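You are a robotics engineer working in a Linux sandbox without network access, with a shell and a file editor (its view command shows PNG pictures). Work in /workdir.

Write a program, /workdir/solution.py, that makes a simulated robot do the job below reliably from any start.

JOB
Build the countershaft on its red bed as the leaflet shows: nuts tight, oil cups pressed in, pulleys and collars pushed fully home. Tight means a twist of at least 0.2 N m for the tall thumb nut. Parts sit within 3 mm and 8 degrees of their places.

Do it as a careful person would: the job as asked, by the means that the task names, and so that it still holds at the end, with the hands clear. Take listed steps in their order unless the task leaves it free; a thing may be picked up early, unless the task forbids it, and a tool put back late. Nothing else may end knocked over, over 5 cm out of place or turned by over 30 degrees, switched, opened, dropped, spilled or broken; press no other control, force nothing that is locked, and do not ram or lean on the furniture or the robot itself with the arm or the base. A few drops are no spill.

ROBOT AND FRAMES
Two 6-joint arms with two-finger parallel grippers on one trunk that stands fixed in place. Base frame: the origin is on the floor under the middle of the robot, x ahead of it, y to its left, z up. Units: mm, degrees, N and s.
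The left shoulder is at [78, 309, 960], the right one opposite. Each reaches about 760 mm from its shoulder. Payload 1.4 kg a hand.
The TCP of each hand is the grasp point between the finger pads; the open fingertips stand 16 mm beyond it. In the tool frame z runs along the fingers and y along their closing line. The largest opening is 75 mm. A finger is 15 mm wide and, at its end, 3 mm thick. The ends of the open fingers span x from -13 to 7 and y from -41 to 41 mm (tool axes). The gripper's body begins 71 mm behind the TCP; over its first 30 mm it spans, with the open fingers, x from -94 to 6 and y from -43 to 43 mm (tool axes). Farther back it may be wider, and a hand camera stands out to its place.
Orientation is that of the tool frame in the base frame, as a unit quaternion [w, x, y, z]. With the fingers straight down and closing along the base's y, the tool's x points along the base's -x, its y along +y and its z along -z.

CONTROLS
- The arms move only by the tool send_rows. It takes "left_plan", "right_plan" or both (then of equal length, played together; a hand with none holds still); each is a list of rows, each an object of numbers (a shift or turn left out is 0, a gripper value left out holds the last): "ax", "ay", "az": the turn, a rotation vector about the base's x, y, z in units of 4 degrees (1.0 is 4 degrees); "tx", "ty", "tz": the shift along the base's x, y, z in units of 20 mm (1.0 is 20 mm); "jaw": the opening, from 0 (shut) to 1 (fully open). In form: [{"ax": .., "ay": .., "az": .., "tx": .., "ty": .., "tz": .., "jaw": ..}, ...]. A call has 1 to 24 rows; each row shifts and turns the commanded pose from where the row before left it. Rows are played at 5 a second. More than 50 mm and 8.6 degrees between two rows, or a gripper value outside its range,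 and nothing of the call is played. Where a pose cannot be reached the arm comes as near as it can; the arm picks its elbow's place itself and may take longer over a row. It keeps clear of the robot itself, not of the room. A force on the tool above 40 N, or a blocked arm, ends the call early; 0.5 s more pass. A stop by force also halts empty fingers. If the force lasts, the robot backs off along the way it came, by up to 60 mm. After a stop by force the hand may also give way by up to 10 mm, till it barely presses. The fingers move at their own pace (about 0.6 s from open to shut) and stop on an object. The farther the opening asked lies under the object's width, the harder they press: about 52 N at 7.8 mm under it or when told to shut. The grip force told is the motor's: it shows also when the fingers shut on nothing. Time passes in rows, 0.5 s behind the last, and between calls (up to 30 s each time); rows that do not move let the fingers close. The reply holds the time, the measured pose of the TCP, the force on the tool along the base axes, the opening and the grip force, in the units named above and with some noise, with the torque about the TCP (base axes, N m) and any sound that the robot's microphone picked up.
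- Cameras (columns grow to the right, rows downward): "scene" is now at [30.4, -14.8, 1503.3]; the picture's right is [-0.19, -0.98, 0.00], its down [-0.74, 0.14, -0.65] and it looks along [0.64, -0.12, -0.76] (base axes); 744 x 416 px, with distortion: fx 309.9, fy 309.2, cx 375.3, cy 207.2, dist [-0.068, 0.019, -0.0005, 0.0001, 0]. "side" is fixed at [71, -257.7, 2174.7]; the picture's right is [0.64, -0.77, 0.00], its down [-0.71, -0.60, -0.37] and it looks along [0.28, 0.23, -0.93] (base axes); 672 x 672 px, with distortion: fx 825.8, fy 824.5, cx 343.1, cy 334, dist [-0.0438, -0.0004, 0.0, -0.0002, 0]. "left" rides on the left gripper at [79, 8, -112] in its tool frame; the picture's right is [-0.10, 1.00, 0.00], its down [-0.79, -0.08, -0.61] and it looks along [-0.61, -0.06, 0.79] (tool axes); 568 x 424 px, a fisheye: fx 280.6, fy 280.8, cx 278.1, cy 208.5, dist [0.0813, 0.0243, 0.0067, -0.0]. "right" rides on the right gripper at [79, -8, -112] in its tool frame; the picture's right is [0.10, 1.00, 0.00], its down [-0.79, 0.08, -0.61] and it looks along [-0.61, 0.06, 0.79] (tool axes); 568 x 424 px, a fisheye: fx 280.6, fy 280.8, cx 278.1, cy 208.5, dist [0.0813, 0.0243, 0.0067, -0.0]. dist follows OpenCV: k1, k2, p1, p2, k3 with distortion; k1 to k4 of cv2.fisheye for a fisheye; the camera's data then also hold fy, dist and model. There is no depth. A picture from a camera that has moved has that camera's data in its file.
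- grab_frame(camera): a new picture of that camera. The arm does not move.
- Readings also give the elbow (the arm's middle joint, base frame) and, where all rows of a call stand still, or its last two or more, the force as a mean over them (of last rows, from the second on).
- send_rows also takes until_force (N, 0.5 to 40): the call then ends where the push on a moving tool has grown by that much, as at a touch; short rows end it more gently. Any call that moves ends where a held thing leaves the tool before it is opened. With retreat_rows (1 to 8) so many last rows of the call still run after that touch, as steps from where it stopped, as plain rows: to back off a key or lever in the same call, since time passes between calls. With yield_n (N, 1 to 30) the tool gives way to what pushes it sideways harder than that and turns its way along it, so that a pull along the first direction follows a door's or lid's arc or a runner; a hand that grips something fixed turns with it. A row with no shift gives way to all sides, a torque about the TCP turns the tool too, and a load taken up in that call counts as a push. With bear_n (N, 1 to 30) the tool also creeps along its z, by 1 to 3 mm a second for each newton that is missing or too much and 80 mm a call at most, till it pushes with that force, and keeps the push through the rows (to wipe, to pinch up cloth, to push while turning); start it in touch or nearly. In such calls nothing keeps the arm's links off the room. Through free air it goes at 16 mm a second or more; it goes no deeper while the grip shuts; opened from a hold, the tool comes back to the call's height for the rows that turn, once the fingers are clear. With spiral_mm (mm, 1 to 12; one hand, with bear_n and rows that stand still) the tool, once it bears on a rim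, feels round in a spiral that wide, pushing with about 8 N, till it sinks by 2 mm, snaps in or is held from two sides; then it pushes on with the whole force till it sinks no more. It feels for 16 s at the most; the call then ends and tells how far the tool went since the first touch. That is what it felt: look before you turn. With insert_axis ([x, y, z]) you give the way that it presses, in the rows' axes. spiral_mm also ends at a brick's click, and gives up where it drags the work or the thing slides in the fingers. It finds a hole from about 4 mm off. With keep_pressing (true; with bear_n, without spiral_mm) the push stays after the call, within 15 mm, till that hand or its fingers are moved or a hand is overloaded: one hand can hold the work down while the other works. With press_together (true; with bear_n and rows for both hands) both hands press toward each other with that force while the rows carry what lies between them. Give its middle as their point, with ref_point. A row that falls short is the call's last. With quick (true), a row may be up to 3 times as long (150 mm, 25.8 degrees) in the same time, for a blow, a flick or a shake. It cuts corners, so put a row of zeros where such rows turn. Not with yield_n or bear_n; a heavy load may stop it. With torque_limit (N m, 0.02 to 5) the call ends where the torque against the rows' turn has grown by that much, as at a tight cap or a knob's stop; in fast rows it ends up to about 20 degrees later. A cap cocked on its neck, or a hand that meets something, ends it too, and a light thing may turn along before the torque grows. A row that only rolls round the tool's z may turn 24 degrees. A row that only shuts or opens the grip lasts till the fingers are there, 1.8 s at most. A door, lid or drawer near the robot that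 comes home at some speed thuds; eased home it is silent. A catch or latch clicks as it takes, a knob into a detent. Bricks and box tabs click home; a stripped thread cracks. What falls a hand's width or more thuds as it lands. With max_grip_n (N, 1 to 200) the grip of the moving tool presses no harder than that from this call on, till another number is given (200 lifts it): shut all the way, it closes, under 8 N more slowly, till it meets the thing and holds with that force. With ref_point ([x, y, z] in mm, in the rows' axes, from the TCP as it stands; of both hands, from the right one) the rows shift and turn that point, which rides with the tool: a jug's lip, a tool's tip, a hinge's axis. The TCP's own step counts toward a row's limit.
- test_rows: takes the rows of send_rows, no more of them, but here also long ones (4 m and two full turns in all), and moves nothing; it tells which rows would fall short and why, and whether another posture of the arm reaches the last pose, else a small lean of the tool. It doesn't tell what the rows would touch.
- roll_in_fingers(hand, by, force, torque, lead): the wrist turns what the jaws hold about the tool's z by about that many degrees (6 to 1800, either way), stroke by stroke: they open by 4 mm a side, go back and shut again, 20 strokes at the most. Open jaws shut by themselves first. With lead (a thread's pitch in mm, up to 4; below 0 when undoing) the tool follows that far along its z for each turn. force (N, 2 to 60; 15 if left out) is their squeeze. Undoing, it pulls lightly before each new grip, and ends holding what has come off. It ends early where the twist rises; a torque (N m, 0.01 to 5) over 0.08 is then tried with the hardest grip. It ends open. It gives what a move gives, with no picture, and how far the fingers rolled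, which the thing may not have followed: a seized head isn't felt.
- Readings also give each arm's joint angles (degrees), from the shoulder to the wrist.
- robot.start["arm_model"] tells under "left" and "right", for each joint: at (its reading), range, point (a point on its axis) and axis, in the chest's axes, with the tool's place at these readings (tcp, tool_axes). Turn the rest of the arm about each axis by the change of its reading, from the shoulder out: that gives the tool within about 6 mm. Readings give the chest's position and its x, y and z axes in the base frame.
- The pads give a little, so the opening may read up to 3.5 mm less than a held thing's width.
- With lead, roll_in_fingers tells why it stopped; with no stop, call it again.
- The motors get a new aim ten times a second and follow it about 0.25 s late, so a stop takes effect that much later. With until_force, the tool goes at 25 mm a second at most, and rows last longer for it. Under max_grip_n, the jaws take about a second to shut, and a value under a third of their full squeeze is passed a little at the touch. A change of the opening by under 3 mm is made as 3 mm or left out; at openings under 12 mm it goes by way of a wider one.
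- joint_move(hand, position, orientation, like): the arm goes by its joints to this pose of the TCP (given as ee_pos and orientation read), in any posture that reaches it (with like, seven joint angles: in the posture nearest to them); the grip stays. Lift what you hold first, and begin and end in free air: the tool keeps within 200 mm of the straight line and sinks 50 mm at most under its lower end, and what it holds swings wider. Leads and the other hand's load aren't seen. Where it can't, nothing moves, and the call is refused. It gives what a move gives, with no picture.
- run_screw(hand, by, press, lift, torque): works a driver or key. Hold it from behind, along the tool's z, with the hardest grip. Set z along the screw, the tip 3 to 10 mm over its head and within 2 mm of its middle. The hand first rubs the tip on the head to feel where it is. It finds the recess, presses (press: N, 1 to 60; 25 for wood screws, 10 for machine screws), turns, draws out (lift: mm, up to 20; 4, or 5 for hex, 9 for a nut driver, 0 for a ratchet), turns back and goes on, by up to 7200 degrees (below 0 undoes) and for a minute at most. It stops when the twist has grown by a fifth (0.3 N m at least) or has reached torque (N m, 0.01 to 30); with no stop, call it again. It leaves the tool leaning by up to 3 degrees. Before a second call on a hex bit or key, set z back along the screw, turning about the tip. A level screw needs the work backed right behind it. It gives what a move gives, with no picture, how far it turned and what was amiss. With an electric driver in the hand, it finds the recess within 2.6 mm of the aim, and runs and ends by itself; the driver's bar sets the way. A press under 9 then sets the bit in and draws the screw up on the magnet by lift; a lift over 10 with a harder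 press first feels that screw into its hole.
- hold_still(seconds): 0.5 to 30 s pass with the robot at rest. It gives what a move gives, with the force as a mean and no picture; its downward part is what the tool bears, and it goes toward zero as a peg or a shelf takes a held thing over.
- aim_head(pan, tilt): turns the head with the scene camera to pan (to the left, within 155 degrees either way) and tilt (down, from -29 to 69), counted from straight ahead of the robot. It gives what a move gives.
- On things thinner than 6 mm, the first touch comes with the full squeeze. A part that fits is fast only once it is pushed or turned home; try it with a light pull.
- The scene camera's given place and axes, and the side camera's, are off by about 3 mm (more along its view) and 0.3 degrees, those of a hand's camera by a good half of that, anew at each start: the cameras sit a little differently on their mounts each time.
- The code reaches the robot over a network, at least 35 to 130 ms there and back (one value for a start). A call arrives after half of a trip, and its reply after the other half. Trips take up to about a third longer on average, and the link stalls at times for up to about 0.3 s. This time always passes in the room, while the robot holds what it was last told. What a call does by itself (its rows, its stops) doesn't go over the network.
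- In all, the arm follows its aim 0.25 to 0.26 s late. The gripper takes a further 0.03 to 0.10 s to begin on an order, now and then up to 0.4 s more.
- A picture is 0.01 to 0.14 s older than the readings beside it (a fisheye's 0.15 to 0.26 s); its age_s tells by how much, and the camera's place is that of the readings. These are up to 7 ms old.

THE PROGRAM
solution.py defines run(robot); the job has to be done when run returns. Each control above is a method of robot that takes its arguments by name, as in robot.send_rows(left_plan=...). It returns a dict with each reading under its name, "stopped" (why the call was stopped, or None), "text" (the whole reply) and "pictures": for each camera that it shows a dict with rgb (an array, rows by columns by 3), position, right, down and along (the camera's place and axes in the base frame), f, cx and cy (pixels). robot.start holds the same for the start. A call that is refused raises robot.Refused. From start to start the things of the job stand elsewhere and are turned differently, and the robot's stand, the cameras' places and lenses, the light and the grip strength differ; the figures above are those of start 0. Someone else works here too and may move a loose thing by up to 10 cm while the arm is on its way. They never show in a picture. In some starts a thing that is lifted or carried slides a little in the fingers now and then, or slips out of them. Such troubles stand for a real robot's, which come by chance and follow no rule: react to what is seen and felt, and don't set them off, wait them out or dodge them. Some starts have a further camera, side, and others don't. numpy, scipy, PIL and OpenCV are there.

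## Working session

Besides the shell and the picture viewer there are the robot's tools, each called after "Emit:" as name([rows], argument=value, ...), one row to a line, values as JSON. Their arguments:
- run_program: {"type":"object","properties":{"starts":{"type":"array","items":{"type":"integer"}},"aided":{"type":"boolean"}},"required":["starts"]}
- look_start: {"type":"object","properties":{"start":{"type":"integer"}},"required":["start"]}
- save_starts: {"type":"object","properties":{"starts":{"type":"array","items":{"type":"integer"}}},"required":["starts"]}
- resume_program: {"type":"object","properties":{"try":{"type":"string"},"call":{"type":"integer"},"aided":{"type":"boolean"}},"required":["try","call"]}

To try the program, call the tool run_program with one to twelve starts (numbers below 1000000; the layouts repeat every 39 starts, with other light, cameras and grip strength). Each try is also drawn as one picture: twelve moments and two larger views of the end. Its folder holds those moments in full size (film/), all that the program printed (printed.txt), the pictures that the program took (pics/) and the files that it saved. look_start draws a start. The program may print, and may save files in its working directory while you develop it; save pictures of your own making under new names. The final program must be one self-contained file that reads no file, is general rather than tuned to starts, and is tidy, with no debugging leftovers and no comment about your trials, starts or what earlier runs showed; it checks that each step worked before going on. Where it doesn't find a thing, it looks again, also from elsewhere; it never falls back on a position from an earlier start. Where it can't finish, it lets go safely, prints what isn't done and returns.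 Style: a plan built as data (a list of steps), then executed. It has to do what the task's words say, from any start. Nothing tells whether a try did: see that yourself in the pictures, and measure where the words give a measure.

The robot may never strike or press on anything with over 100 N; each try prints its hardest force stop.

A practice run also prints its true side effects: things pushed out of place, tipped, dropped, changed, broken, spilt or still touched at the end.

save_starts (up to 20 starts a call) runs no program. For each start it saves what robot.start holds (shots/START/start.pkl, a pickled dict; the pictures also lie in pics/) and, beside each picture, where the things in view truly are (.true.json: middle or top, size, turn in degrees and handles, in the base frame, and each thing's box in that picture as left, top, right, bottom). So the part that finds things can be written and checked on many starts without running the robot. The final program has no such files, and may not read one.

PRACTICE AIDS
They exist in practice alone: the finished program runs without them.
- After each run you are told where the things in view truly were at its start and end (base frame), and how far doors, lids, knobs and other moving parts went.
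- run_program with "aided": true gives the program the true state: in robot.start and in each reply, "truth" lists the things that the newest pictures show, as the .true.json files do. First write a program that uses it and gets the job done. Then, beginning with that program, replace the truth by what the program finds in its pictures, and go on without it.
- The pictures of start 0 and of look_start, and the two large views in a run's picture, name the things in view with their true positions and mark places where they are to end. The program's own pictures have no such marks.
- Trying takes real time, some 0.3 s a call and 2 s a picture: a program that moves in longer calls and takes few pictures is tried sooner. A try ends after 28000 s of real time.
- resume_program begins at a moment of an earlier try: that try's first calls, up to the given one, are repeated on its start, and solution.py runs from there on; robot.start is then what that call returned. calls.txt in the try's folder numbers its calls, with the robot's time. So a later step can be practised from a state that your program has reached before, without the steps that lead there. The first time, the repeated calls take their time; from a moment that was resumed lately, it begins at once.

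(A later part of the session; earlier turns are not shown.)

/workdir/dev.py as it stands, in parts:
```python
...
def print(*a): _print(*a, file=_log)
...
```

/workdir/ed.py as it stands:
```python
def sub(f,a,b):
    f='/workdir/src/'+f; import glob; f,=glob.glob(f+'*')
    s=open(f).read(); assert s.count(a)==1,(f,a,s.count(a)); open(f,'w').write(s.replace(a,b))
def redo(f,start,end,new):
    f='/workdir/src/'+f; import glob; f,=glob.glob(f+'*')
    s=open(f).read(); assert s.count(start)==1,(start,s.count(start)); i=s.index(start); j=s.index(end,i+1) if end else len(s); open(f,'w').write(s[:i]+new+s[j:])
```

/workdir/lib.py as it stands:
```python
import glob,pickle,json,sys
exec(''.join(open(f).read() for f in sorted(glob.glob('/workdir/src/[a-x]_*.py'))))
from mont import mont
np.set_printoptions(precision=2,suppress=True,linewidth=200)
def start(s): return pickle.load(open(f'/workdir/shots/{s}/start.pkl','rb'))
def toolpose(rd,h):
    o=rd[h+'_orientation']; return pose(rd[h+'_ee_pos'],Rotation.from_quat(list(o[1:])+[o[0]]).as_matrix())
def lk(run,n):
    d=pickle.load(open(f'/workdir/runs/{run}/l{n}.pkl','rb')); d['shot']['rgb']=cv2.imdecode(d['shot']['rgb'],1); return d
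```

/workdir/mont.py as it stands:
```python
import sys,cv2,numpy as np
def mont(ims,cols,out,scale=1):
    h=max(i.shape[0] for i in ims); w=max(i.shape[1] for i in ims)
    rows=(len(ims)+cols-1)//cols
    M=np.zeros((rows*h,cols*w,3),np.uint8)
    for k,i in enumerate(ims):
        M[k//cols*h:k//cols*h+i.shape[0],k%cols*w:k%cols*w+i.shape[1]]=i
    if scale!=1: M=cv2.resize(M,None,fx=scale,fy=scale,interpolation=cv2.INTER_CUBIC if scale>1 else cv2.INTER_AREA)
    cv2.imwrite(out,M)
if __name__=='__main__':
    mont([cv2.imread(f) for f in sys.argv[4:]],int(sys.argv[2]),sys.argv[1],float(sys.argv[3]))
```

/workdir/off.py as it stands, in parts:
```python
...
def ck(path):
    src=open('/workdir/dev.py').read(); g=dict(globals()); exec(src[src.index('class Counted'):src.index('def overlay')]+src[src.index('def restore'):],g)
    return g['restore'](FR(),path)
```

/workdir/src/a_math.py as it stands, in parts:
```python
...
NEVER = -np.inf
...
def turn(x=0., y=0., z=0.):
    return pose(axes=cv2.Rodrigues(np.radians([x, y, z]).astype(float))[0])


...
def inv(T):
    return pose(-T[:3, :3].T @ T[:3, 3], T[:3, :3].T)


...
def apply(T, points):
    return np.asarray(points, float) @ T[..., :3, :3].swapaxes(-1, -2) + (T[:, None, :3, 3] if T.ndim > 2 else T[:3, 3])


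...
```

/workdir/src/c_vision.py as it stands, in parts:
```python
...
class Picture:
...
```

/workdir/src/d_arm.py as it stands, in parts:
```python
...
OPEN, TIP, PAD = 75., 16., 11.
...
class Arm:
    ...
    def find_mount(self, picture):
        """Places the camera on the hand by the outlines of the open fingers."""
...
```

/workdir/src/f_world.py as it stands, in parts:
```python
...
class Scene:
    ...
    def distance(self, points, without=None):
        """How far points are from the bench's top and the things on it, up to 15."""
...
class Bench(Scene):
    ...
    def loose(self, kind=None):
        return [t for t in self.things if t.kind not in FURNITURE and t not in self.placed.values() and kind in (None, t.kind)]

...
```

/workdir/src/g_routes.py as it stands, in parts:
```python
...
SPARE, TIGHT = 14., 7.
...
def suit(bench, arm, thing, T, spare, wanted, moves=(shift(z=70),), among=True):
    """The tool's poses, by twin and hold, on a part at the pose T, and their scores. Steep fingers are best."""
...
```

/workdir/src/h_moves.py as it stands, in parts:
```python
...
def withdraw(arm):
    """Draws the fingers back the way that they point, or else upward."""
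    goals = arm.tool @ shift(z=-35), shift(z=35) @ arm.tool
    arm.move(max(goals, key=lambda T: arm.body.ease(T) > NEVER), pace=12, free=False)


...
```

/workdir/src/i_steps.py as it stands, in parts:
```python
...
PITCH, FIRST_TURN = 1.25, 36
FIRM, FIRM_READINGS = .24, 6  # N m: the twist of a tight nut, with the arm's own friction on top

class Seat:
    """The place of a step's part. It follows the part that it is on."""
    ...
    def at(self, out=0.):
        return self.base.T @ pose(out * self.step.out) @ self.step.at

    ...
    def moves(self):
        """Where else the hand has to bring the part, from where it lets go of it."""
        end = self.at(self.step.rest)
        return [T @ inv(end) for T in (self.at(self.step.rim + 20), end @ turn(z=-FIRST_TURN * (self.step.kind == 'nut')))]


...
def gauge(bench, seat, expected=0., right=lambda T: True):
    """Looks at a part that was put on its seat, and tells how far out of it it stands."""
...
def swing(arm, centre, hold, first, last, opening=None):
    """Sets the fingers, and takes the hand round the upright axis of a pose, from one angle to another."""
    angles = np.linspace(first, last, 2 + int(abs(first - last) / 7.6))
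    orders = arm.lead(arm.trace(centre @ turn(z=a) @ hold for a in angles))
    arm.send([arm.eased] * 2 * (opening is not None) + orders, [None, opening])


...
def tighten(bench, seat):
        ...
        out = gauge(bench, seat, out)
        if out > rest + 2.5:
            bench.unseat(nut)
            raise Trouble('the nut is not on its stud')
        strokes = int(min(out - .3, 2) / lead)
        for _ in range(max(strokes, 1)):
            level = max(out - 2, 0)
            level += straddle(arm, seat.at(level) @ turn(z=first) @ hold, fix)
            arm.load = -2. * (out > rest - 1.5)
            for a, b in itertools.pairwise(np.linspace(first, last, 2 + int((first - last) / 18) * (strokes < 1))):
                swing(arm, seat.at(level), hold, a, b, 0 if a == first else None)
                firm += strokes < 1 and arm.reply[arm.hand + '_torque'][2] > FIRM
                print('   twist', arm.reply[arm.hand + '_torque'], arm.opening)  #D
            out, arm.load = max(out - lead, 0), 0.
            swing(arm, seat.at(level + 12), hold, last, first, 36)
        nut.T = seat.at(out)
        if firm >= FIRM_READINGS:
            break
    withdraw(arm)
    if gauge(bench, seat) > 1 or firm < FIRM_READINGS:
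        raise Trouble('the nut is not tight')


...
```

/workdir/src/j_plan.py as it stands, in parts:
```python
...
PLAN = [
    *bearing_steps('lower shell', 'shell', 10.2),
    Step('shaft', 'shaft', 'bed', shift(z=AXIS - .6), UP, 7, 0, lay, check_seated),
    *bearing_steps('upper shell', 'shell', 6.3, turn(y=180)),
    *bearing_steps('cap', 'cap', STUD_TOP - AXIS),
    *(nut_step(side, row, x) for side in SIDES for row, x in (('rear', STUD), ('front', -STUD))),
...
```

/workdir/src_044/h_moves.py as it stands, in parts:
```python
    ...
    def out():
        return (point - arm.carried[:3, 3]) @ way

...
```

```bash
cd /workdir && for d in runs/04[45]_*; do echo "$d $(grep -m1 '^  opening' $d/log.txt | awk '{print $3}')"; egrep "sweep|twist|straddle" $d/log.txt | sed 's/\]//; s/ \+/ /g' | awk '/sweep/{if(h)print h, substr(s,length(s)-75); h=$2 " " $3 " " $4-$5 " " ($4+$5)/2; s=""} /twist/{s=s " " int($4*100)} /straddle/{s=s "|"} END{if(h)print h, substr(s,length(s)-75)}' | awk 'length($0)>40'; done
```

```text
runs/044_start3 58.2
runs/044_start4 49.8
left 56.0 108 -30 | 6|| 7|| 1| 3 7 4 4 3 20 11||| 13 35 23 28 42 39 28||| 25 37 28 27 37 28 17
left 41.0 120 -36  1 6 2 3 1 1 5| 1 8 5 4 -1 20 35| 13 41 38 17 23 18 18| 27 35 45 19 26 32 21
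right 59.0 102 15 | 7 9 3 7 8 18|||| 17 15 38 22 11 18||| 14 28 34 21 28 38| 13 25 45 15 30 25
right 47.0 120 18  6| 4| 8| 3| 8| 3|| 3||| -3| 3| 4| 2| 3 4 7 5 10 24 35| 27 31 17 26 28 25 17
runs/044_start40 50.6
left 56.0 96 -42 1| 2||| -2| 9 4 0 4 2 3| 4 0 3 3 2 5| 30 31 19 17 33 16||| 26 49 19 23 46 13
left 50.0 114 -45 4 1 4 1 3 2| 6 1 0 1 28 15 22|| 34 21 18 36 25 20 23||| 20 19 26 25 22 22 21
right 62.0 60 0 5| 5| 6| 6| 4||| 7| 9| 1| 4| 6| 0 7 3 5| 4 2 17 31| 42 18 32 27| 30 20 19 31
right 59.0 102 3 | 6| 7|| 6| 0 4 3 4 6 5| 3 0 6 5 6 25|| 25 17 24 28 35 12| 41 28 32 28 31 15
runs/044_start57 49.7
left 59.0 72 12 2 5| 6 3 6 4 1| 6 2 4 20 48| 16 44 19 26 24| 22 38 14 20 39|| 22 44 18 27 23
left 59.0 108 12  6 14 6 25| 28 13 34 22 16 14 16| 20 15 25 20 16 13 33| 23 17 22 21 15 25 16
right 62.0 102 57 3|| 6 3 2 7 6 19|| 23 15 32 27 37 14| 16 13 18 39 23 15||| 12 25 20 22 27 14
right 56.0 114 63  41 15|| 20 17 17 25 19 20 11||| 23 13 20 25 30 17 21|| 42 17 14 34 22 18 18
runs/044_start6 56.9
runs/044_start64 60.1
left 59.0 120 -48 || 5||| 2| 0||| 2|| 1 4 8 2 4 4 3|| 4 6 4 4 34 55 32||| 20 32 33 17 28 34 13
left 41.0 120 -54 || 6| 8|||| 4| 5| 5| 4 3 3 2 3 4 5| 2 6 -1 -1 18 20 26| 25 30 41 30 27 28 27
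right 62.0 48 -6 2| 3| -1|||| 5| -1| 4|| 2 6 7| 3 6 7| 17 36 19| 28 36 17| 26 32 13| 31 33 19
right 62.0 96 -6 | 2| 5| 4 1 3 3 8 5| 2 6 14 26 19 24|| 16 32 37 28 21 18|| 31 20 36 21 15 22
runs/044_start69 59.1
left 50.0 120 -24 | -1| 5| -4| 2|| 4| 4| 0 6 4 2 3 7 5| -1 3 3 3 7 51 18| 39 32 28 32 36 54 17
left 23.0 120 -27 3| 5|| 4| 2| 5|| 5|||| 0| 2| 7| -3| 5| 5 4 6 6 2 25 23| 64 28 24 51 40 35 35
right 62.0 90 21  3| 5| 4|| 5| 4|| 7| 3| 4| 2| 2 3 1 4 5 3| 3 4 3 15 32 31| 41 18 42 30 33 46
right 59.0 120 24 -2| 3| 0|| 6|| 8| 1| 3 3 -1 8 5 2 5|| 5 2 0 0 13 18 54| 26 55 43 28 33 37 12
runs/044_start8 53.8
runs/045_start10 50.1
left 62.0 90 -21  -1| 0|| 1| -2| -2| 1| 5| 2| 3|| 2| -4|| 3 2 4 4 3 5|| 3 1 7 13 30 19| 35 21
left 53.0 108 -18 1| 1| -2 0 2 2 9 6 5|||| -5 -2 1 8 6 5 6||| 2 1 4 4 13 20 16| 19 14 11 22 -8
right 62.0 96 24  2||| 3| 4| 5 6 6 4 7 4| 5 3 3 3 8 4|| 3 38 19 33 28 26||| 28 42 27 40 27 25
right 53.0 114 27 3 3 4 -3 5|||| 8 2 4 3 13 47 23|| 27 21 28 22 21 50 12| 18 21 42 21 25 27 19
runs/045_start12 55.2
runs/045_start13 59.3
left 59.0 120 -18 | 7|| 4||| 6| 3||| 3 4 3 5 4 2 3||| 6 5 3 6 10 19 32||| 28 27 39 16 25 54 30
left 32.0 120 -21  7|||| 9| 3| 1| 5| 3| 5| 4||| 4| 2|| 6 3 3 0 3 23 24||| 37 39 41 20 35 44 28
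right 59.0 102 27 4 2 4 10 20| 21 23 38 28 23 20|||||||| 21 23 49 23 37 19|| 17 25 54 34 31 38
right 47.0 120 30 ||| 4||| 4| 1| 0| 3|| 3 4 4 6 0 3 5|| 2 1 2 3 4 28 34|| 28 20 19 39 56 27 30
runs/045_start3 58.0
runs/045_start40 50.5
left 56.0 96 -42  9 1 4| 7 6 4 0 2 6| 9 47 28 16 38 21|| 23 37 24 20 24 17| 27 30 25 21 28 32
left 50.0 114 -45 2 5 0 6 6 8 3| 4 3 8 1 15 18 17| 27 34 33 20 21 34 18|| 14 36 39 19 20 30 37
right 62.0 60 0 | 7|||| 2| 5| 2| 0 6 5 7| 4 8 38 24| 24 32 16 13| 31 33 19 19||| 17 32 19 27
left 59.0 78 -51  5 0 5| 3 5 -2 0 3|| 3 4 1 3 4| 2 6 26 46 19| 28 17 38 28 18| 27 23 25 36 17
runs/045_start6 56.8
runs/045_start8 54.1
left 59.0 96 -18 2| 3| 2| -2| 4| 3||||| 4 6 3 6 5 6|||||| 4 28 31 39 23 28| 39 21 31 24 19 21
left 47.0 114 -21 1 4 -1 3 2 0| 11 4 4 0 7 19 19|| 28 30 33 21 28 17 16|| 12 28 40 19 34 25 12
right 62.0 102 27 | 4|| 5||| 3 1 2 6 3 6| 3 1 3 6 4 16| 32 25 26 26 23 47||| 21 48 30 27 25 19
right 47.0 114 27  2|| 4| 1| 5| -1 4 6 2 2 17 22||| 11 38 32 25 39 36 18| 23 31 35 22 27 39 14
runs/045_start9 51.4
```

```bash
cd /workdir && cat > t40.py <<'E'
from off import *
np.set_printoptions(precision=1,suppress=True,linewidth=200)
for c,name in [(628,'rear'),(644,'rear'),(657,'rear'),(671,'rear'),(686,'rear'),(844,'front'),(863,'front'),(876,'front'),(896,'front'),(911,'front')]:
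    b=ck('runs/045_start10/t%d.ck'%c); a=b.arms['left']; n=b.placed['left %s nut'%name]
    M=inv(n.T)@a.tool; yaw=np.degrees(np.arctan2(M[1,2],M[0,2])); M=turn(z=-yaw)@M
    print(c,a.opening,'yaw %.0f'%yaw,'tip',apply(M,(0,0,TIP)),'y',M[:3,1]*57,'q',a.q)
import glob,os
for r in sorted(glob.glob('runs/04[45]_*')):
    b=ck(r+'/stock.ck'); print(r[-11:],*[a.mount[:3,3] for a in b.arms.values()])
E
python3 t40.py; python3 mont.py v/m.jpg 2 0.5 runs/045_start10/o134.jpg runs/045_start10/o135.jpg
```

```text
628 0.0 yaw -21 tip [-8.6  0.7 21.4] y [-0.5 57.  -0.8] q [21.  52.5 76.8 -2.7 91.8  0.8]
644 0.0 yaw -65 tip [-7.3  9.6 26.9] y [-0.1 57.  -0.2] q [ 10.2  70.7  39.   29.3  45.5 -33.9]
657 0.0 yaw -21 tip [-7.8  0.7 23.7] y [-0.4 57.  -0.6] q [20.8 52.5 76.7 -3.1 91.2  0.1]
671 0.0 yaw -38 tip [-10.8   3.5  21.6] y [-1.9 56.9 -3.2] q [15.8 54.6 72.6  0.8 72.8 -8.2]
686 0.0 yaw -52 tip [-10.9   3.4  26.1] y [-1.9 56.9 -3.3] q [ 12.3  59.2  62.6   9.7  57.3 -19.1]
844 0.0 yaw -50 tip [-14.4  -2.1   6.7] y [-1.4 57.  -1.7] q [ 15.9  50.5  75.4  17.2  65.2 -22.4]
863 0.0 yaw -13 tip [ 0.9  2.1 35.7] y [-0.1 57.  -0.1] q [ 24.5  43.7  87.9  -2.  100.1   6.6]
876 0.0 yaw -13 tip [ 2.3  1.6 38. ] y [-0.3 57.  -0.4] q [ 24.5  43.7  87.9  -2.3 100.    6.6]
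896 0.0 yaw -58 tip [-13.2  11.1  16.9] y [ 0.9 57.   1.3] q [ 12.6  54.   68.8  20.6  54.7 -33.1]
911 0.0 yaw -11 tip [ 3.6 -0.3 35.2] y [-0.5 57.  -0.7] q [ 25.   44.7  83.4   4.4 101.9   9. ]
/044_start3 [  78.4    7.7 -109.4] [  79.    -7.6 -108.3]
/044_start4 [  77.7    8.1 -111.5] [  79.3  -10.1 -108.4]
044_start40 [  77.6    6.6 -109.1] [  78.2   -7.8 -111.5]
044_start57 [  78.6    8.5 -113.3] [  78.1   -7.9 -110.3]
/044_start6 [  79.7    9.4 -109.9] [  78.5   -6.9 -111.8]
044_start64 [  77.9    7.9 -111.2] [  77.    -7.2 -112. ]
044_start69 [  80.2    6.1 -112.5] [  78.8   -7.1 -109.3]
/044_start8 [  78.1    8.4 -107.5] [  77.8   -5.5 -109.2]
045_start10 [  81.5    8.7 -114.8] [  76.8   -6.5 -111.9]
045_start12 [  76.6    7.2 -111.1] [  78.3   -7.3 -110.5]
045_start13 [  74.8    8.2 -110. ] [  76.5   -5.  -109.4]
/045_start3 [  78.4    7.7 -109.4] [  79.    -7.6 -108.3]
045_start40 [  77.6    6.6 -109.1] [  78.2   -7.8 -111.5]
/045_start6 [  79.7    9.4 -109.9] [  78.5   -6.9 -111.8]
/045_start8 [  78.1    8.4 -107.5] [  77.8   -5.5 -109.2]
/045_start9 [  77.8   10.2 -110. ] [  77.8   -8.3 -110.8]
```

```bash
cd /workdir && cat > t41.py <<'E'
from off import *
np.set_printoptions(precision=1,suppress=True,linewidth=200)
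import os
for r in sys.argv[1:]:
    b=ck('runs/%s/stock.ck'%r)
    for a in b.arms.values():
        m0=a.mount[:3,3].copy(); out={}; o=[]
        for n in range(1,120):
            if not os.path.exists(f'runs/{r}/l{n}.pkl'): break
            d=lk(r,n)
            if d['hand']==a.hand and not d['held'] and len(out.get(d['opening']>60,[]))<8 and d['opening']>35.5:
                p=Picture(d['shot']); a.q=d['q']; a.opening=d['opening']; a.find_mount(p); out.setdefault(d['opening']>60,[]).append(a.mount[:3,3])
        print(r[-8:],a.hand[0],m0,*[f'{k} {np.median(v,0)} {np.std(v,0)}' for k,v in out.items()])
E
export OMP_NUM_THREADS=1; python3 t41.py 045_start10 045_start13 044_start8 045_start8 044_start57 044_start69 045_start3 045_start6
```

```text
_start10 l [  81.5    8.7 -114.8] True [  81.6    8.7 -114.7] [0.1 0.1 0.2] False [  81.3    8.7 -114. ] [0.1 0.1 0.4]
_start10 r [  76.8   -6.5 -111.9] True [  76.7   -6.5 -111.9] [0.1 0.1 0.1] False [  76.4   -6.5 -110.7] [1.5 1.6 0.5]
_start13 l [  74.8    8.2 -110. ] True [  74.9    8.1 -110. ] [0.1 0.1 0.1] False [  74.5    8.1 -109.1] [0.1 0.1 0.2]
_start13 r [  76.5   -5.  -109.4] True [  76.5   -5.3 -109.3] [0.1 0.2 0.1] False [  76.    -5.3 -108.2] [0.1 0.1 0.3]
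4_start8 l [  78.1    8.4 -107.5] True [  78.2    8.4 -107.5] [0.  0.  0.1] False [  77.8    8.2 -106.8] [0.2 0.1 0.5]
4_start8 r [  77.8   -5.5 -109.2] True [  77.8   -5.4 -109. ] [0.1 0.1 0.1] False [  77.3   -5.5 -108. ] [0.2 0.1 0.4]
5_start8 l [  78.1    8.4 -107.5] True [  78.2    8.4 -107.6] [0.1 0.1 0.1] False [  77.8    8.2 -106.7] [0.2 0.1 0.4]
5_start8 r [  77.8   -5.5 -109.2] True [  77.8   -5.4 -109. ] [0.  0.1 0.1] False [  77.4   -5.5 -108.1] [0.1 0.1 0.3]
_start57 l [  78.6    8.5 -113.3] True [  78.7    8.4 -113.3] [0.1 0.1 0.1] False [  78.3    8.4 -112.5] [0.4 0.1 0.6]
_start57 r [  78.1   -7.9 -110.3] True [  78.2   -7.9 -110.3] [0.1 0.1 0.2] False [  77.6   -7.8 -109.1] [0.2 0.1 0.2]
_start69 l [  80.2    6.1 -112.5] True [  80.3    6.  -112.5] [0.1 0.1 0.1] False [  79.8    6.  -111.4] [0.2 0.1 0.3]
_start69 r [  78.8   -7.1 -109.3] True [  78.7   -7.2 -109.2] [0.1 0.1 0.1] False [  78.2   -7.2 -108.2] [0.2 0.1 0.4]
5_start3 l [  78.4    7.7 -109.4] True [  78.5    7.6 -109.3] [0.1 0.  0.1] False [  78.1    7.6 -108.5] [0.2 0.1 0.3]
5_start3 r [  79.    -7.6 -108.3] True [  79.    -7.5 -108.1] [0.1 0.1 0.1] False [  78.8   -7.4 -107.3] [0.2 0.1 0.3]
5_start6 l [  79.7    9.4 -109.9] True [  79.6    9.4 -110.1] [0.  0.1 0.1] False [  79.2    9.3 -109.4] [0.3 0.1 0.5]
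5_start6 r [  78.5   -6.9 -111.8] True [  78.6   -6.8 -111.7] [0.1 0.1 0.3] False [  77.9   -6.8 -110.2] [0.1 0.  0.2]
```

```bash
cd /workdir && awk '/t657/,/t911/' runs/045_start10/log.txt | sed 's/ \+/ /g' | egrep "twist|straddle|sweep" | awk '/twist/{printf "%s%s%s %s;", $2,$3,$4,$5; next} /straddle/{printf "\n%s ", $0; next} {printf "\n%s", $0}' | awk 'gsub(/;/,";")>1 || /sweep/' | cut -c1-260; grep "push " -A3 runs/045_start10/log.txt | egrep "push" | sed 's/ \+/ /g' | cut -c1-70 | paste - - | awk '{print $2, substr($0,index($0,"pushed"))}';  grep "push " -A3 runs/045_start8/log.txt | egrep "push" | sed 's/ \+/ /g' | cut -c1-70 | paste - - | awk '{print $2, substr($0,index($0,"pushed"))}'; python3 - <<'E'
from off import *
np.set_printoptions(precision=1,suppress=True,linewidth=200)
for r in ['045_start10','045_start8','045_start13','045_start40']:
    b=ck('runs/%s/s8.ck'%r); a=b.arms['left']; print(r,a.flaws,a.lag.mean(0),(a.lag[1]-a.lag[0])/2)
E
```

```text
 sweep left 62.0 24.0 -66.0
 straddle [-0.36 0.19 0.63] [0. 0. 0.] [0.16,0.11,0.19] 23.2;[0.13,0.01,0.18] 23.2;[-0.02,-0.02,0.11] 23.2;
 sweep left 62.0 24.0 -66.0
 straddle [-0.84 -1.41 -2.26] [0. 0. 0.] [0.11,0.01,0.21] 23.0;[0.04,0.04,0.27] 23.2;[-0.07,-0.07,0.3] 23.2;[-0.09,-0.02,0.0] 21.4;
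 sweep left 53.0 36.0 -72.0
 straddle [ 0.35 -1.5 1.05] [ 1.22 -0.29 2.4 ] [0.38,0.21,-0.02] 23.2;[0.2,-0.07,0.0] 23.2;[0.03,-0.04,0.02] 23.2;[-0.03,0.07,0.02] 23.2;[-0.14,0.03,0.09] 23.2;[-0.03,-0.04,0.06] 23.2;[0.17,-0.36,0.05] 23.2;
 straddle [-0.31 0.96 -1.6 ] [0.2 0.74 0.7 ] [0.33,0.15,-0.05] 23.2;[0.25,-0.02,-0.02] 23.4;[0.05,-0.01,0.01] 23.4;[0.09,0.06,0.08] 23.2;[-0.1,-0.06,0.06] 23.2;[-0.09,-0.06,0.05] 23.2;[0.03,-0.31,0.06] 23.2;
 straddle [-0.13 0.85 -1.86] [1.05 0.65 1.85] [0.38,0.15,0.02] 23.4;[0.36,-0.11,0.01] 23.4;[0.16,0.11,0.04] 23.4;[-0.04,0.04,0.04] 23.2;[-0.08,0.04,0.13] 23.2;[0.05,0.07,0.2] 23.4;[0.04,-0.05,0.16] 23.2;
 straddle [-0.39 -0.12 -0.76] [1.11 0.3 2.59] [0.15,0.1,0.19] 23.2;[0.03,-0.02,0.14] 23.2;[-0.02,-0.05,0.11] 23.2;[-0.04,0.05,0.22] 22.8;[-0.04,-0.1,-0.08] 18.8;
 sweep left 56.0 36.0 -78.0
 straddle [-0.65 -0.48 1.7 ] [-0.08 -0.11 -0.98] [-0.01,0.03,0.15] 23.2;[0.07,0.03,0.19] 23.0;
 sweep left 56.0 36.0 -78.0
 straddle [-0.04 -0.02 1.77] [0. 0. 0.] [0.05,0.1,0.37] 23.2;[0.0,0.02,0.13] 23.0;
 sweep left 56.0 36.0 -78.0
 straddle [-1.41 1.64 -1.34] [-0.45 0.85 0. ] [0.09,0.11,0.22] 23.2;[0.09,0.15,0.23] 23.2;[-0.1,0.02,0.16] 23.4;[-0.1,0.1,0.25] 23.2;[0.0,-0.06,0.3] 23.0;
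 sweep left 53.0 36.0 -72.0
 straddle [-0.82 -0.99 2. ] [ 0.79 -0.29 2. ] [0.01,0.1,0.36] 23.2;[-0.1,0.01,0.18] 23.0;
left pushed [ 1.86 3.67 0.66 0.53 -0.35 0.39] [-1.3, 10.8, 0.1]
left pushed [ 1.36 3.72 -1.88 0.59 0.07 0.51] [-0.9, 10.1, 0.3]
right pushed [-0.38 0.39 -6.79 0.6 -0.38 -0.49] [0.4, -11.0, 0.0]
left pushed [ 0.11 2.26 -3.29 0.47 0.11 0.38] [0.9, 9.3, -0.6]
right pushed [-1.99 -0.2 -0.7 0.17 0.23 -0.33] [1.0, -10.3, -0.1]
left  push left -1.0 [-0.13 -0.94 0.32 -0.94 0.02 -0.33 0.3 -0.35 -0.89] 2.	 push left -1.0 [-0.13 -0.94 0.32 -0.94 0.02 -0.33 0.3 -0.35 -0.89] 12
right  push right -0.5 [ 0.13 -0.5 -0.86 -0.99 0.02 -0.16 0.1 0.86 -0.49] 12	 push left -1.0 [-0.13 -0.94 0.32 -0.94 0.02 -0.33 0.3 -0.35 -0.89] 7.
right  push right -0.5 [ 0.11 -0.65 -0.76 -0.99 0.02 -0.16 0.12 0.76 -0.63] 	
045_start10 [-0.6  0.5  2.4 -7.8 -2.9 -1.  -7.9  1.6  8.   0.2 -0.6  0.3  1.7 -1.  -0.3] [ 0.  -0.2  0.1 -0.1 -0.  -0. ] [0.2 0.7 0.4 0.4 0.4 0.4]
045_start8 [ 0.1  0.8 -0.1 -1.3  0.1 -0.3 -0.5 -2.5  2.3  0.3 -0.7 -0.  -0.  -0.7 -0.9] [ 0.  -0.1  0.  -0.1  0.1 -0. ] [0.3 0.8 0.5 0.5 0.5 0.5]
045_start13 [-0.   0.7  0.8  0.7  0.2 -2.7 10.9  4.8 -2.1  0.3 -1.3 -0.   0.2 -0.3 -1.9] [ 0.  -0.2  0.  -0.1  0.1  0.1] [0.3 0.9 0.5 0.4 0.5 0.4]
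045_start40 [ -0.3   1.   -0.   -2.3  -0.1   0.  -12.1  -0.3   1.6   0.3  -1.1   0.   -0.1  -0.3  -0.5] [ 0.  -0.1 -0.1 -0.1  0.   0.1] [0.2 0.8 0.4 0.3 0.5 0.4]
```

View /workdir/v/m.jpg

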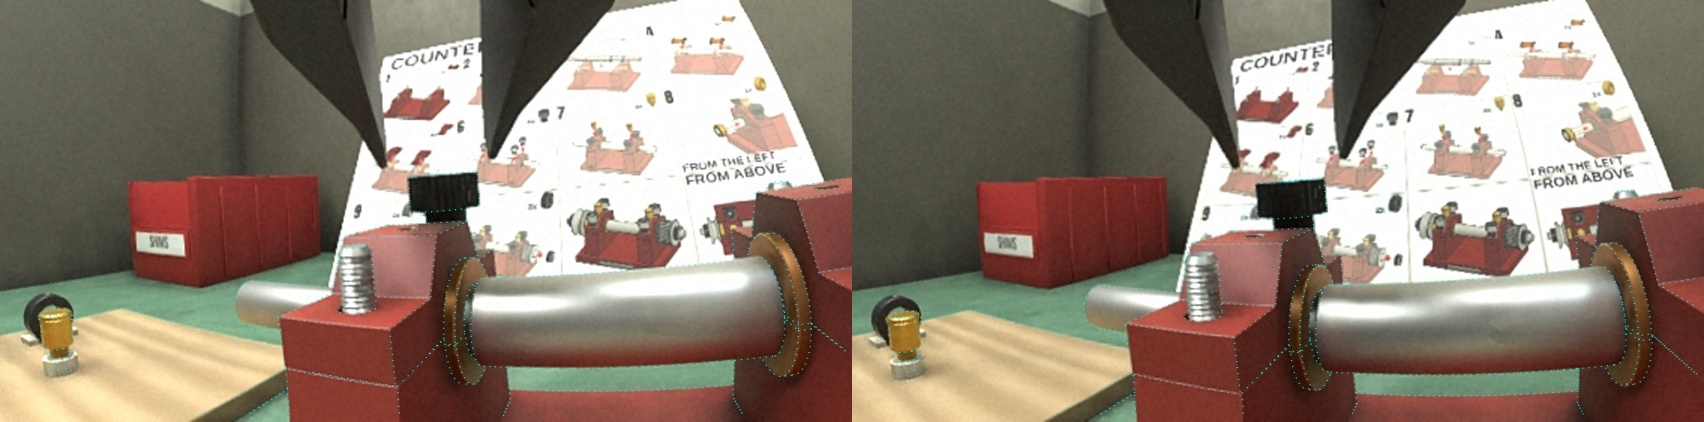

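```bash
cd /workdir && cat > e1.py <<'E'
from ed import *
sub('i','FIRM, FIRM_READINGS = .24, 6  # N m: the twist of a tight nut, with the arm\'s own friction on top','SNUG, FIRM = .12, .26  # N m: the twist of a nut that is down and of a tight one, with the arm\'s own friction on top')
sub('i','''            arm.load = -2. * (out > rest - 1.5)
            for a, b in itertools.pairwise(np.linspace(first, last, 2 + int((first - last) / 18) * (strokes < 1))):
                swing(arm, seat.at(level), hold, a, b, 0 if a == first else None)
                firm += strokes < 1 and arm.reply[arm.hand + '_torque'][2] > FIRM
                print('   twist', arm.reply[arm.hand + '_torque'], arm.opening)  #D
            out, arm.load = max(out - lead, 0), 0.
            swing(arm, seat.at(level + 12), hold, last, first, 36)
        nut.T = seat.at(out)
        if firm >= FIRM_READINGS:
            break
    withdraw(arm)
    if gauge(bench, seat) > 1 or firm < FIRM_READINGS:
''','''            arm.load, snug = -2. * (out > rest - 1.5), 0
            for a, b in itertools.pairwise(np.linspace(first, last, 2 + int((first - last) / 13) * (strokes < 1))):
                swing(arm, seat.at(level), hold, a, b, 0 if a == first else None)
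                torque = arm.reply[arm.hand + '_torque'][2] * (strokes < 1)
                snug, firm = snug + (torque > SNUG or snug > 0), firm + (torque > FIRM)
                print('   twist', arm.reply[arm.hand + '_torque'], arm.opening)  #D
                if snug == 3:  # in a longer slip the fingers would wander off the head
                    break
            out, arm.load = max(out - lead, 0), 0.
            swing(arm, seat.at(level + 12), hold, b, first, 36)
        nut.T = seat.at(out)
        if firm >= 3:
            break
    withdraw(arm)
    if gauge(bench, seat) > 1 or firm < 3:
''')
E
python3 e1.py; cat > t42.py <<'E'
from off import *
import time
np.set_printoptions(precision=1,suppress=True,linewidth=200)
for r,c,n,k in [('045_start8',1134,169,12),('045_start40',1061,164,12),('045_start13',1133,191,12)]:
    b=ck('runs/%s/t%d.ck'%(r,c)); t,=b.loose('oil cup'); print(r,t.middle,t.T[:3,2]*100,apply(inv(b.placed['bed'].T),t.middle))
    seat=Seat(b,PLAN[k]); ends={}
    for a in b.arms.values():
        ends[a]=suit(b,a,t,seat.at(),4,2,seat.moves())[1].max(0); s=suit(b,a,t,t.T,SPARE,4)[1].max(0)
        print(a.hand,'ends',np.nonzero(ends[a]>NEVER)[0],'pick',np.nonzero(s>NEVER)[0])
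    print('dist',b.distance(apply(t.T,t.shape.corners),t).min())
E
python3 t42.py;  python3 mont.py v/m.jpg 2 0.5 runs/045_start8/o159.jpg runs/045_start40/o164.jpg runs/045_start13/o191.jpg runs/045_start9/o36.jpg
```

```text
045_start8 [644.6 166.3 746.6] [-38.2 -92.2  -6.8] [ 12.6 155.4   6.6]
left ends [ 45  46  47  48  49 117 118 119 120 121] pick []
right ends [ 43  44  45  46  47  48  49 115 116 117 118 119 120 121] pick []
dist -2.8696822475886847
045_start40 [687.5 -85.9 748.3] [-75.2 -63.6  17.4] [   4.4 -124.9    8.3]
left ends [ 47  48 119 120] pick []
right ends [ 45  46  47  48  49 117 118 119 120 121] pick []
dist -2.528997811168665e-08
045_start13 [633.1 -98.4 748.5] [-45.4  89.1  -0. ] [  34.4 -146.7    8.5]
left ends [ 43  44  45  46  47  48  49 115 116 117 118 119 120 121] pick []
right ends [ 43  44  45  46  47  48  49 115 116 117 118 119 120 121] pick []
dist -4.0440727389068343e-07
```

View /workdir/v/m.jpg

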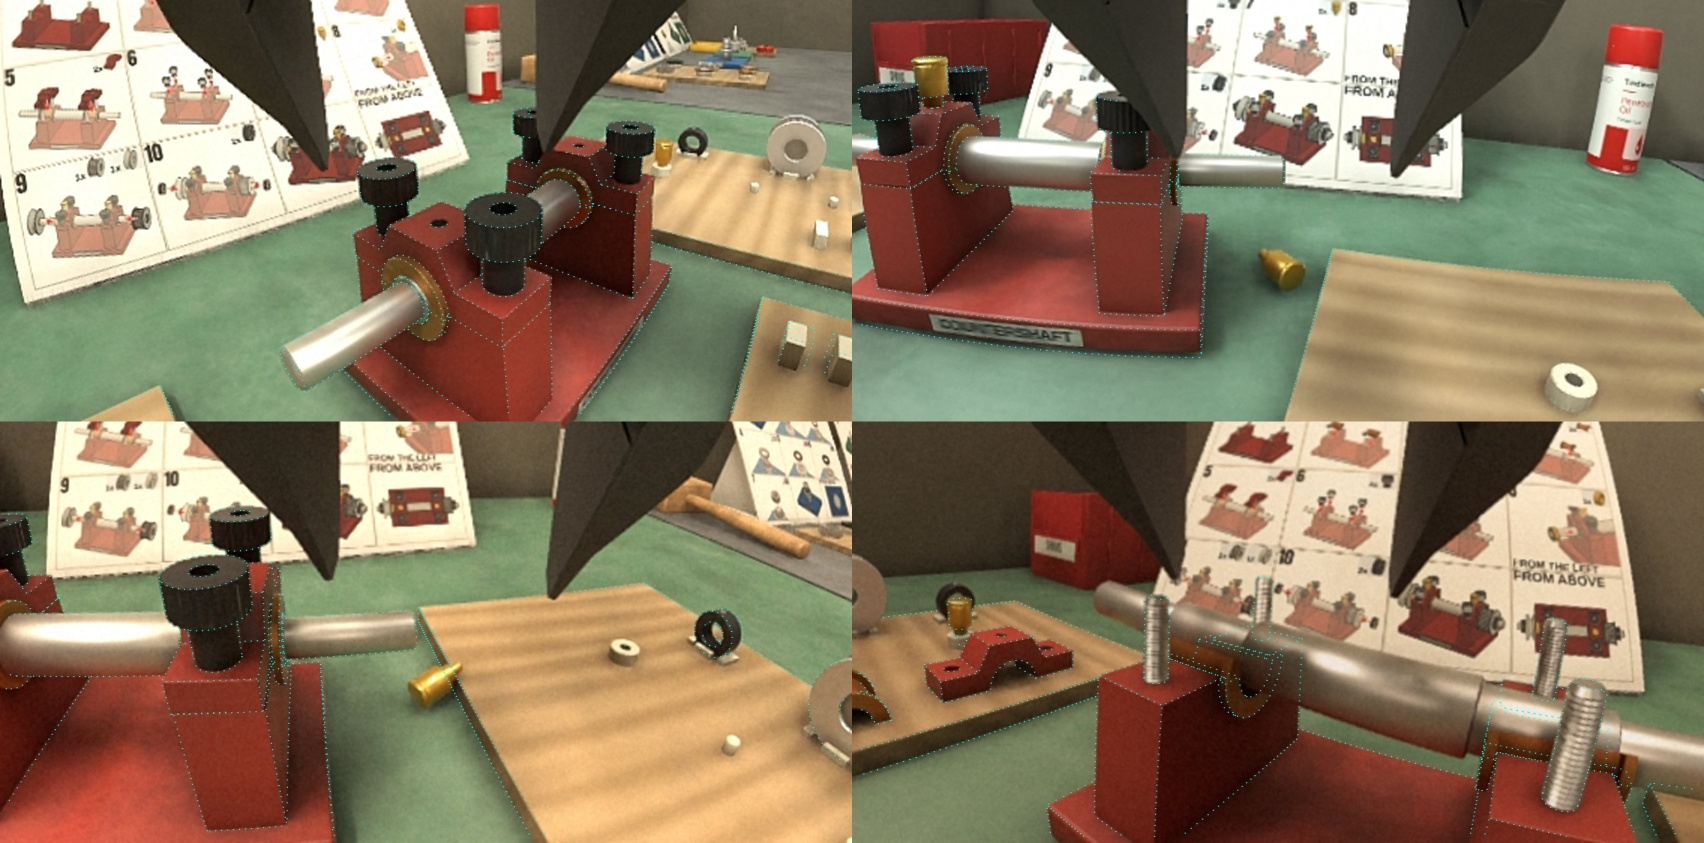

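```bash
cd /workdir && egrep "^==|taken|gone|^[a-z]|DROP|opening" runs/045_start12/log.txt | sed 's/ \+/ /g; s/\([0-9]\.[0-9]\)[0-9]/\1/g' | cut -c1-170 | head -64
```

```text
 cand bed 1.6 [642.7 31.7 786. ] [ 0. -0. 1.] 0 taken
 cand tray 1.6 [ 574.4 -221.6 745.7] [-0. 0. 1.] 0 taken
 cand tray 1.6 [575.9 279.1 745.8] [ 0. -0. 1.] 0 taken
 cand rest 1.3 [459.1 23.9 753.3] [0. 0. 1.] 0 taken
 cand cap 1.7 [622. 211.1 764.5] [0. 0. 1.] 0 taken
 cand cap 1.7 [ 620.5 -152.9 764.5] [ 0. -0. 1.] 0 taken
 cand shell 1.6 [536.2 210.7 760.3] [-0. -0. -1.] 0 taken
 cand shell 1.6 [ 535.6 -153. 760.3] [-0. -0. -1.] 0 taken
 cand flanged pulley 1.5 [ 504. -288.3 778.5] [-0. -0. 1.] 0 taken
 cand shell 1.5 [471.8 210.6 764.7] [ 0. -0. 1.] 0 taken
 cand shaft 1.5 [459.7 23.6 773.9] [-0. 0. 1.] 0 taken
 cand nut 1.5 [537.6 278.9 766.1] [-0. -0. 1.] 0 taken
 cand nut 1.4 [ 535.4 -220.4 766.1] [0. 0. 1.] 0 taken
 cand nut 1.4 [ 469.6 -220.6 766.1] [-0. -0. 1.] 0 taken
 cand shell 1.4 [ 470.2 -151.6 764.7] [0. 0. 1.] 0 taken
 cand nut 1.4 [471.5 279.3 766.1] [-0. 0. 1.] 0 taken
 cand oil cup 1.3 [623.7 279.2 768.8] [-0. -0. 1.] 0 taken
 cand collar 1.3 [ 604.6 -289.3 767. ] [ 0. -0. 1.] 0 taken
 cand oil cup 1.3 [ 621.3 -221.2 768.8] [-0. -0. 1.] 0 taken
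 cand vee pulley 1.3 [557.3 347.1 780.6] [0. 0. 1.] 0 taken
 cand collar 1.3 [641.7 347.2 767. ] [ 0. -0. 1.] 0 taken
 cand spacer 1.3 [471.2 348.4 764.8] [0. 0. 1.] 0 taken
missing Counter()
== left lower shell left score -5.1 [471.5 212.2 764.6] z [ 0.5 -0. -0.8] [ 0.5 -0.0 -0.8] stop None c 29 t 43.1
 opening 34.6 55.2 off [ 1.5 0.1 -1.5 -0. 0.1 -0.1]
left lower shell: DROPPED
 cand bed 1.6 [642.7 31.6 786. ] [ 0. -0. 1.] 0 taken
 cand tray 1.6 [ 574.4 -221.6 745.7] [-0. 0. 1.] 0 taken
 cand tray 1.6 [575.9 279.2 745.8] [ 0. -0. 1.] 0 taken
 cand rest 1.1 [455.2 23.1 753.3] [-0. -0. 1.] 0 taken
== left lower shell left score -11.8 [ 470.2 -152.4 764.6] z [ 0.7 -0. -0.6] [ 0.7 -0.0 -0.6] stop None c 117 t 234.7
 opening 34.6 55.1 off [-0.1 -0.1 -0.4 0.1 0. 0.1]
== right lower shell left score -13.0 [536.5 211.1 760.2] z [-0. -0.1 -0.9] [-0.0 -0.1 0.9] stop [449. 420. 740.] c 152 t 286.6
 opening 25.9 54.8 off [ 0.6 -0.2 1.2 0.2 -0. 0.3]
right lower shell: DROPPED
 cand bed 1.6 [642.6 31.6 786. ] [ 0. -0. 1.] 0 taken
 cand tray 1.6 [ 574.4 -221.6 745.7] [-0. 0. 1.] 0 taken
 cand tray 1.6 [575.6 279. 745.7] [-0. -0. 1.] 0 taken
 cand rest 1.3 [459.2 23.6 753.3] [0. 0. 1.] 0 taken
 cand shell 1.5 [505.8 362.7 760.3] [-0. 0. -1.] 0 taken
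== right lower shell right score -14.2 [ 535.2 -152.7 760.2] z [ 0. 0.1 -0.9] [0.0 0.1 0.9] stop [ 449. -360. 740.] c 227 t 420.7
 opening 25.9 55.1 off [-0.6 0.5 0.6 0.1 -0.2 -0.2]
== right lower shell right score -14.2 [ 451.0 -360. 748.1] z [-0. 0.1 -0.9] [0.0 0.1 0.9] stop [ 449.0 -359.9 740.1] c 304 t 550.5
 opening 25.9 54.8 off [ 0.1 0.3 0.6 0.5 -0. 0.4]
== right lower shell right score -14.2 [ 447.6 -358.1 748.2 ] z [-0. 0.1 -0.9] [0.0 0.1 0.9] stop [ 449.0 -359.9 740.1] c 379 t 679.6
 opening 25.9 55.0 off [-1. 0.2 -0. -0.1 -0.2 0.4]
== right lower shell right score -14.3 [ 450.0 -361.5 748.1] z [-0. 0.1 -0.9] [0.0 0.1 0.9] stop [ 449.0 -359.9 740.1] c 455 t 808.2
 opening 25.9 55.2 off [ 1.2 0.2 0.3 -0.2 -0.2 0.4]
== right lower shell right score -13.4 [ 449.8 -358.7 748.5] z [-0. 0.1 -0.9] [0.0 0.1 0.9] stop [ 449.0 -359.9 740.1] c 530 t 935.6
 opening 25.9 55.4 off [-0.1 0.3 0.3 -0.3 0.1 -0.3]
== right lower shell right score -13.4 [ 449.9 -359.4 748.7] z [ 0. 0.1 -0.9] [0.0 0.1 0.9] stop [ 449.0 -359.9 740.1] c 606 t 1063.2
 opening 25.9 55.4 off [-0.1 0.3 0.2 -0. -0.4 0. ]
right lower shell: the shell does not come to lie so that it can be fitted
 cand bed 1.6 [642.6 31.6 786. ] [ 0. -0. 1.] 0 taken
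 cand tray 1.7 [ 574.4 -221.6 745.7] [-0. 0. 1.] 0 taken
 cand tray 1.6 [575.8 279.2 745.7] [ 0. -0. 1.] 0 taken
 cand rest 1.1 [454. 23. 753.3] [-0. -0. 1.] 0 taken
== right lower shell right score -13.5 [ 450.6 -360.1 748.5] z [ 0.1 -0. -0.9] [-0.1 0. 0.9] stop [ 449.0 -359.9 740.3] c 685 t 1196.8
 opening 34.6 54.8 off [-1.2 0.3 -0.3 -0.3 -0.3 -0. ]
== right lower shell right score -15.0 [ 448.8 -360.1 747.7] z [ 0.1 -0. -0.9] [-0.1 0. 0.9] stop [ 449.1 -359.9 740.3] c 764 t 1321.9
 opening 34.6 55.0 off [-0.9 0.2 0.8 0.2 -0.1 -0.1]
== right lower shell right score -15.2 [ 446.7 -359.8 747.6] z [ 0.1 -0. -0.9] [-0.1 0. 0.9] stop [ 449.1 -359.8 740.4] c 842 t 1445.0
 opening 34.6 55.4 off [-0.4 0.2 0.4 -0. 0. 0.1]
== right lower shell right score -15.0 [ 448.5 -360.5 747.7] z [ 0.1 0. -0.9] [-0.1 0. 0.9] stop [ 449.1 -359.9 740.3] c 920 t 1568.1
```

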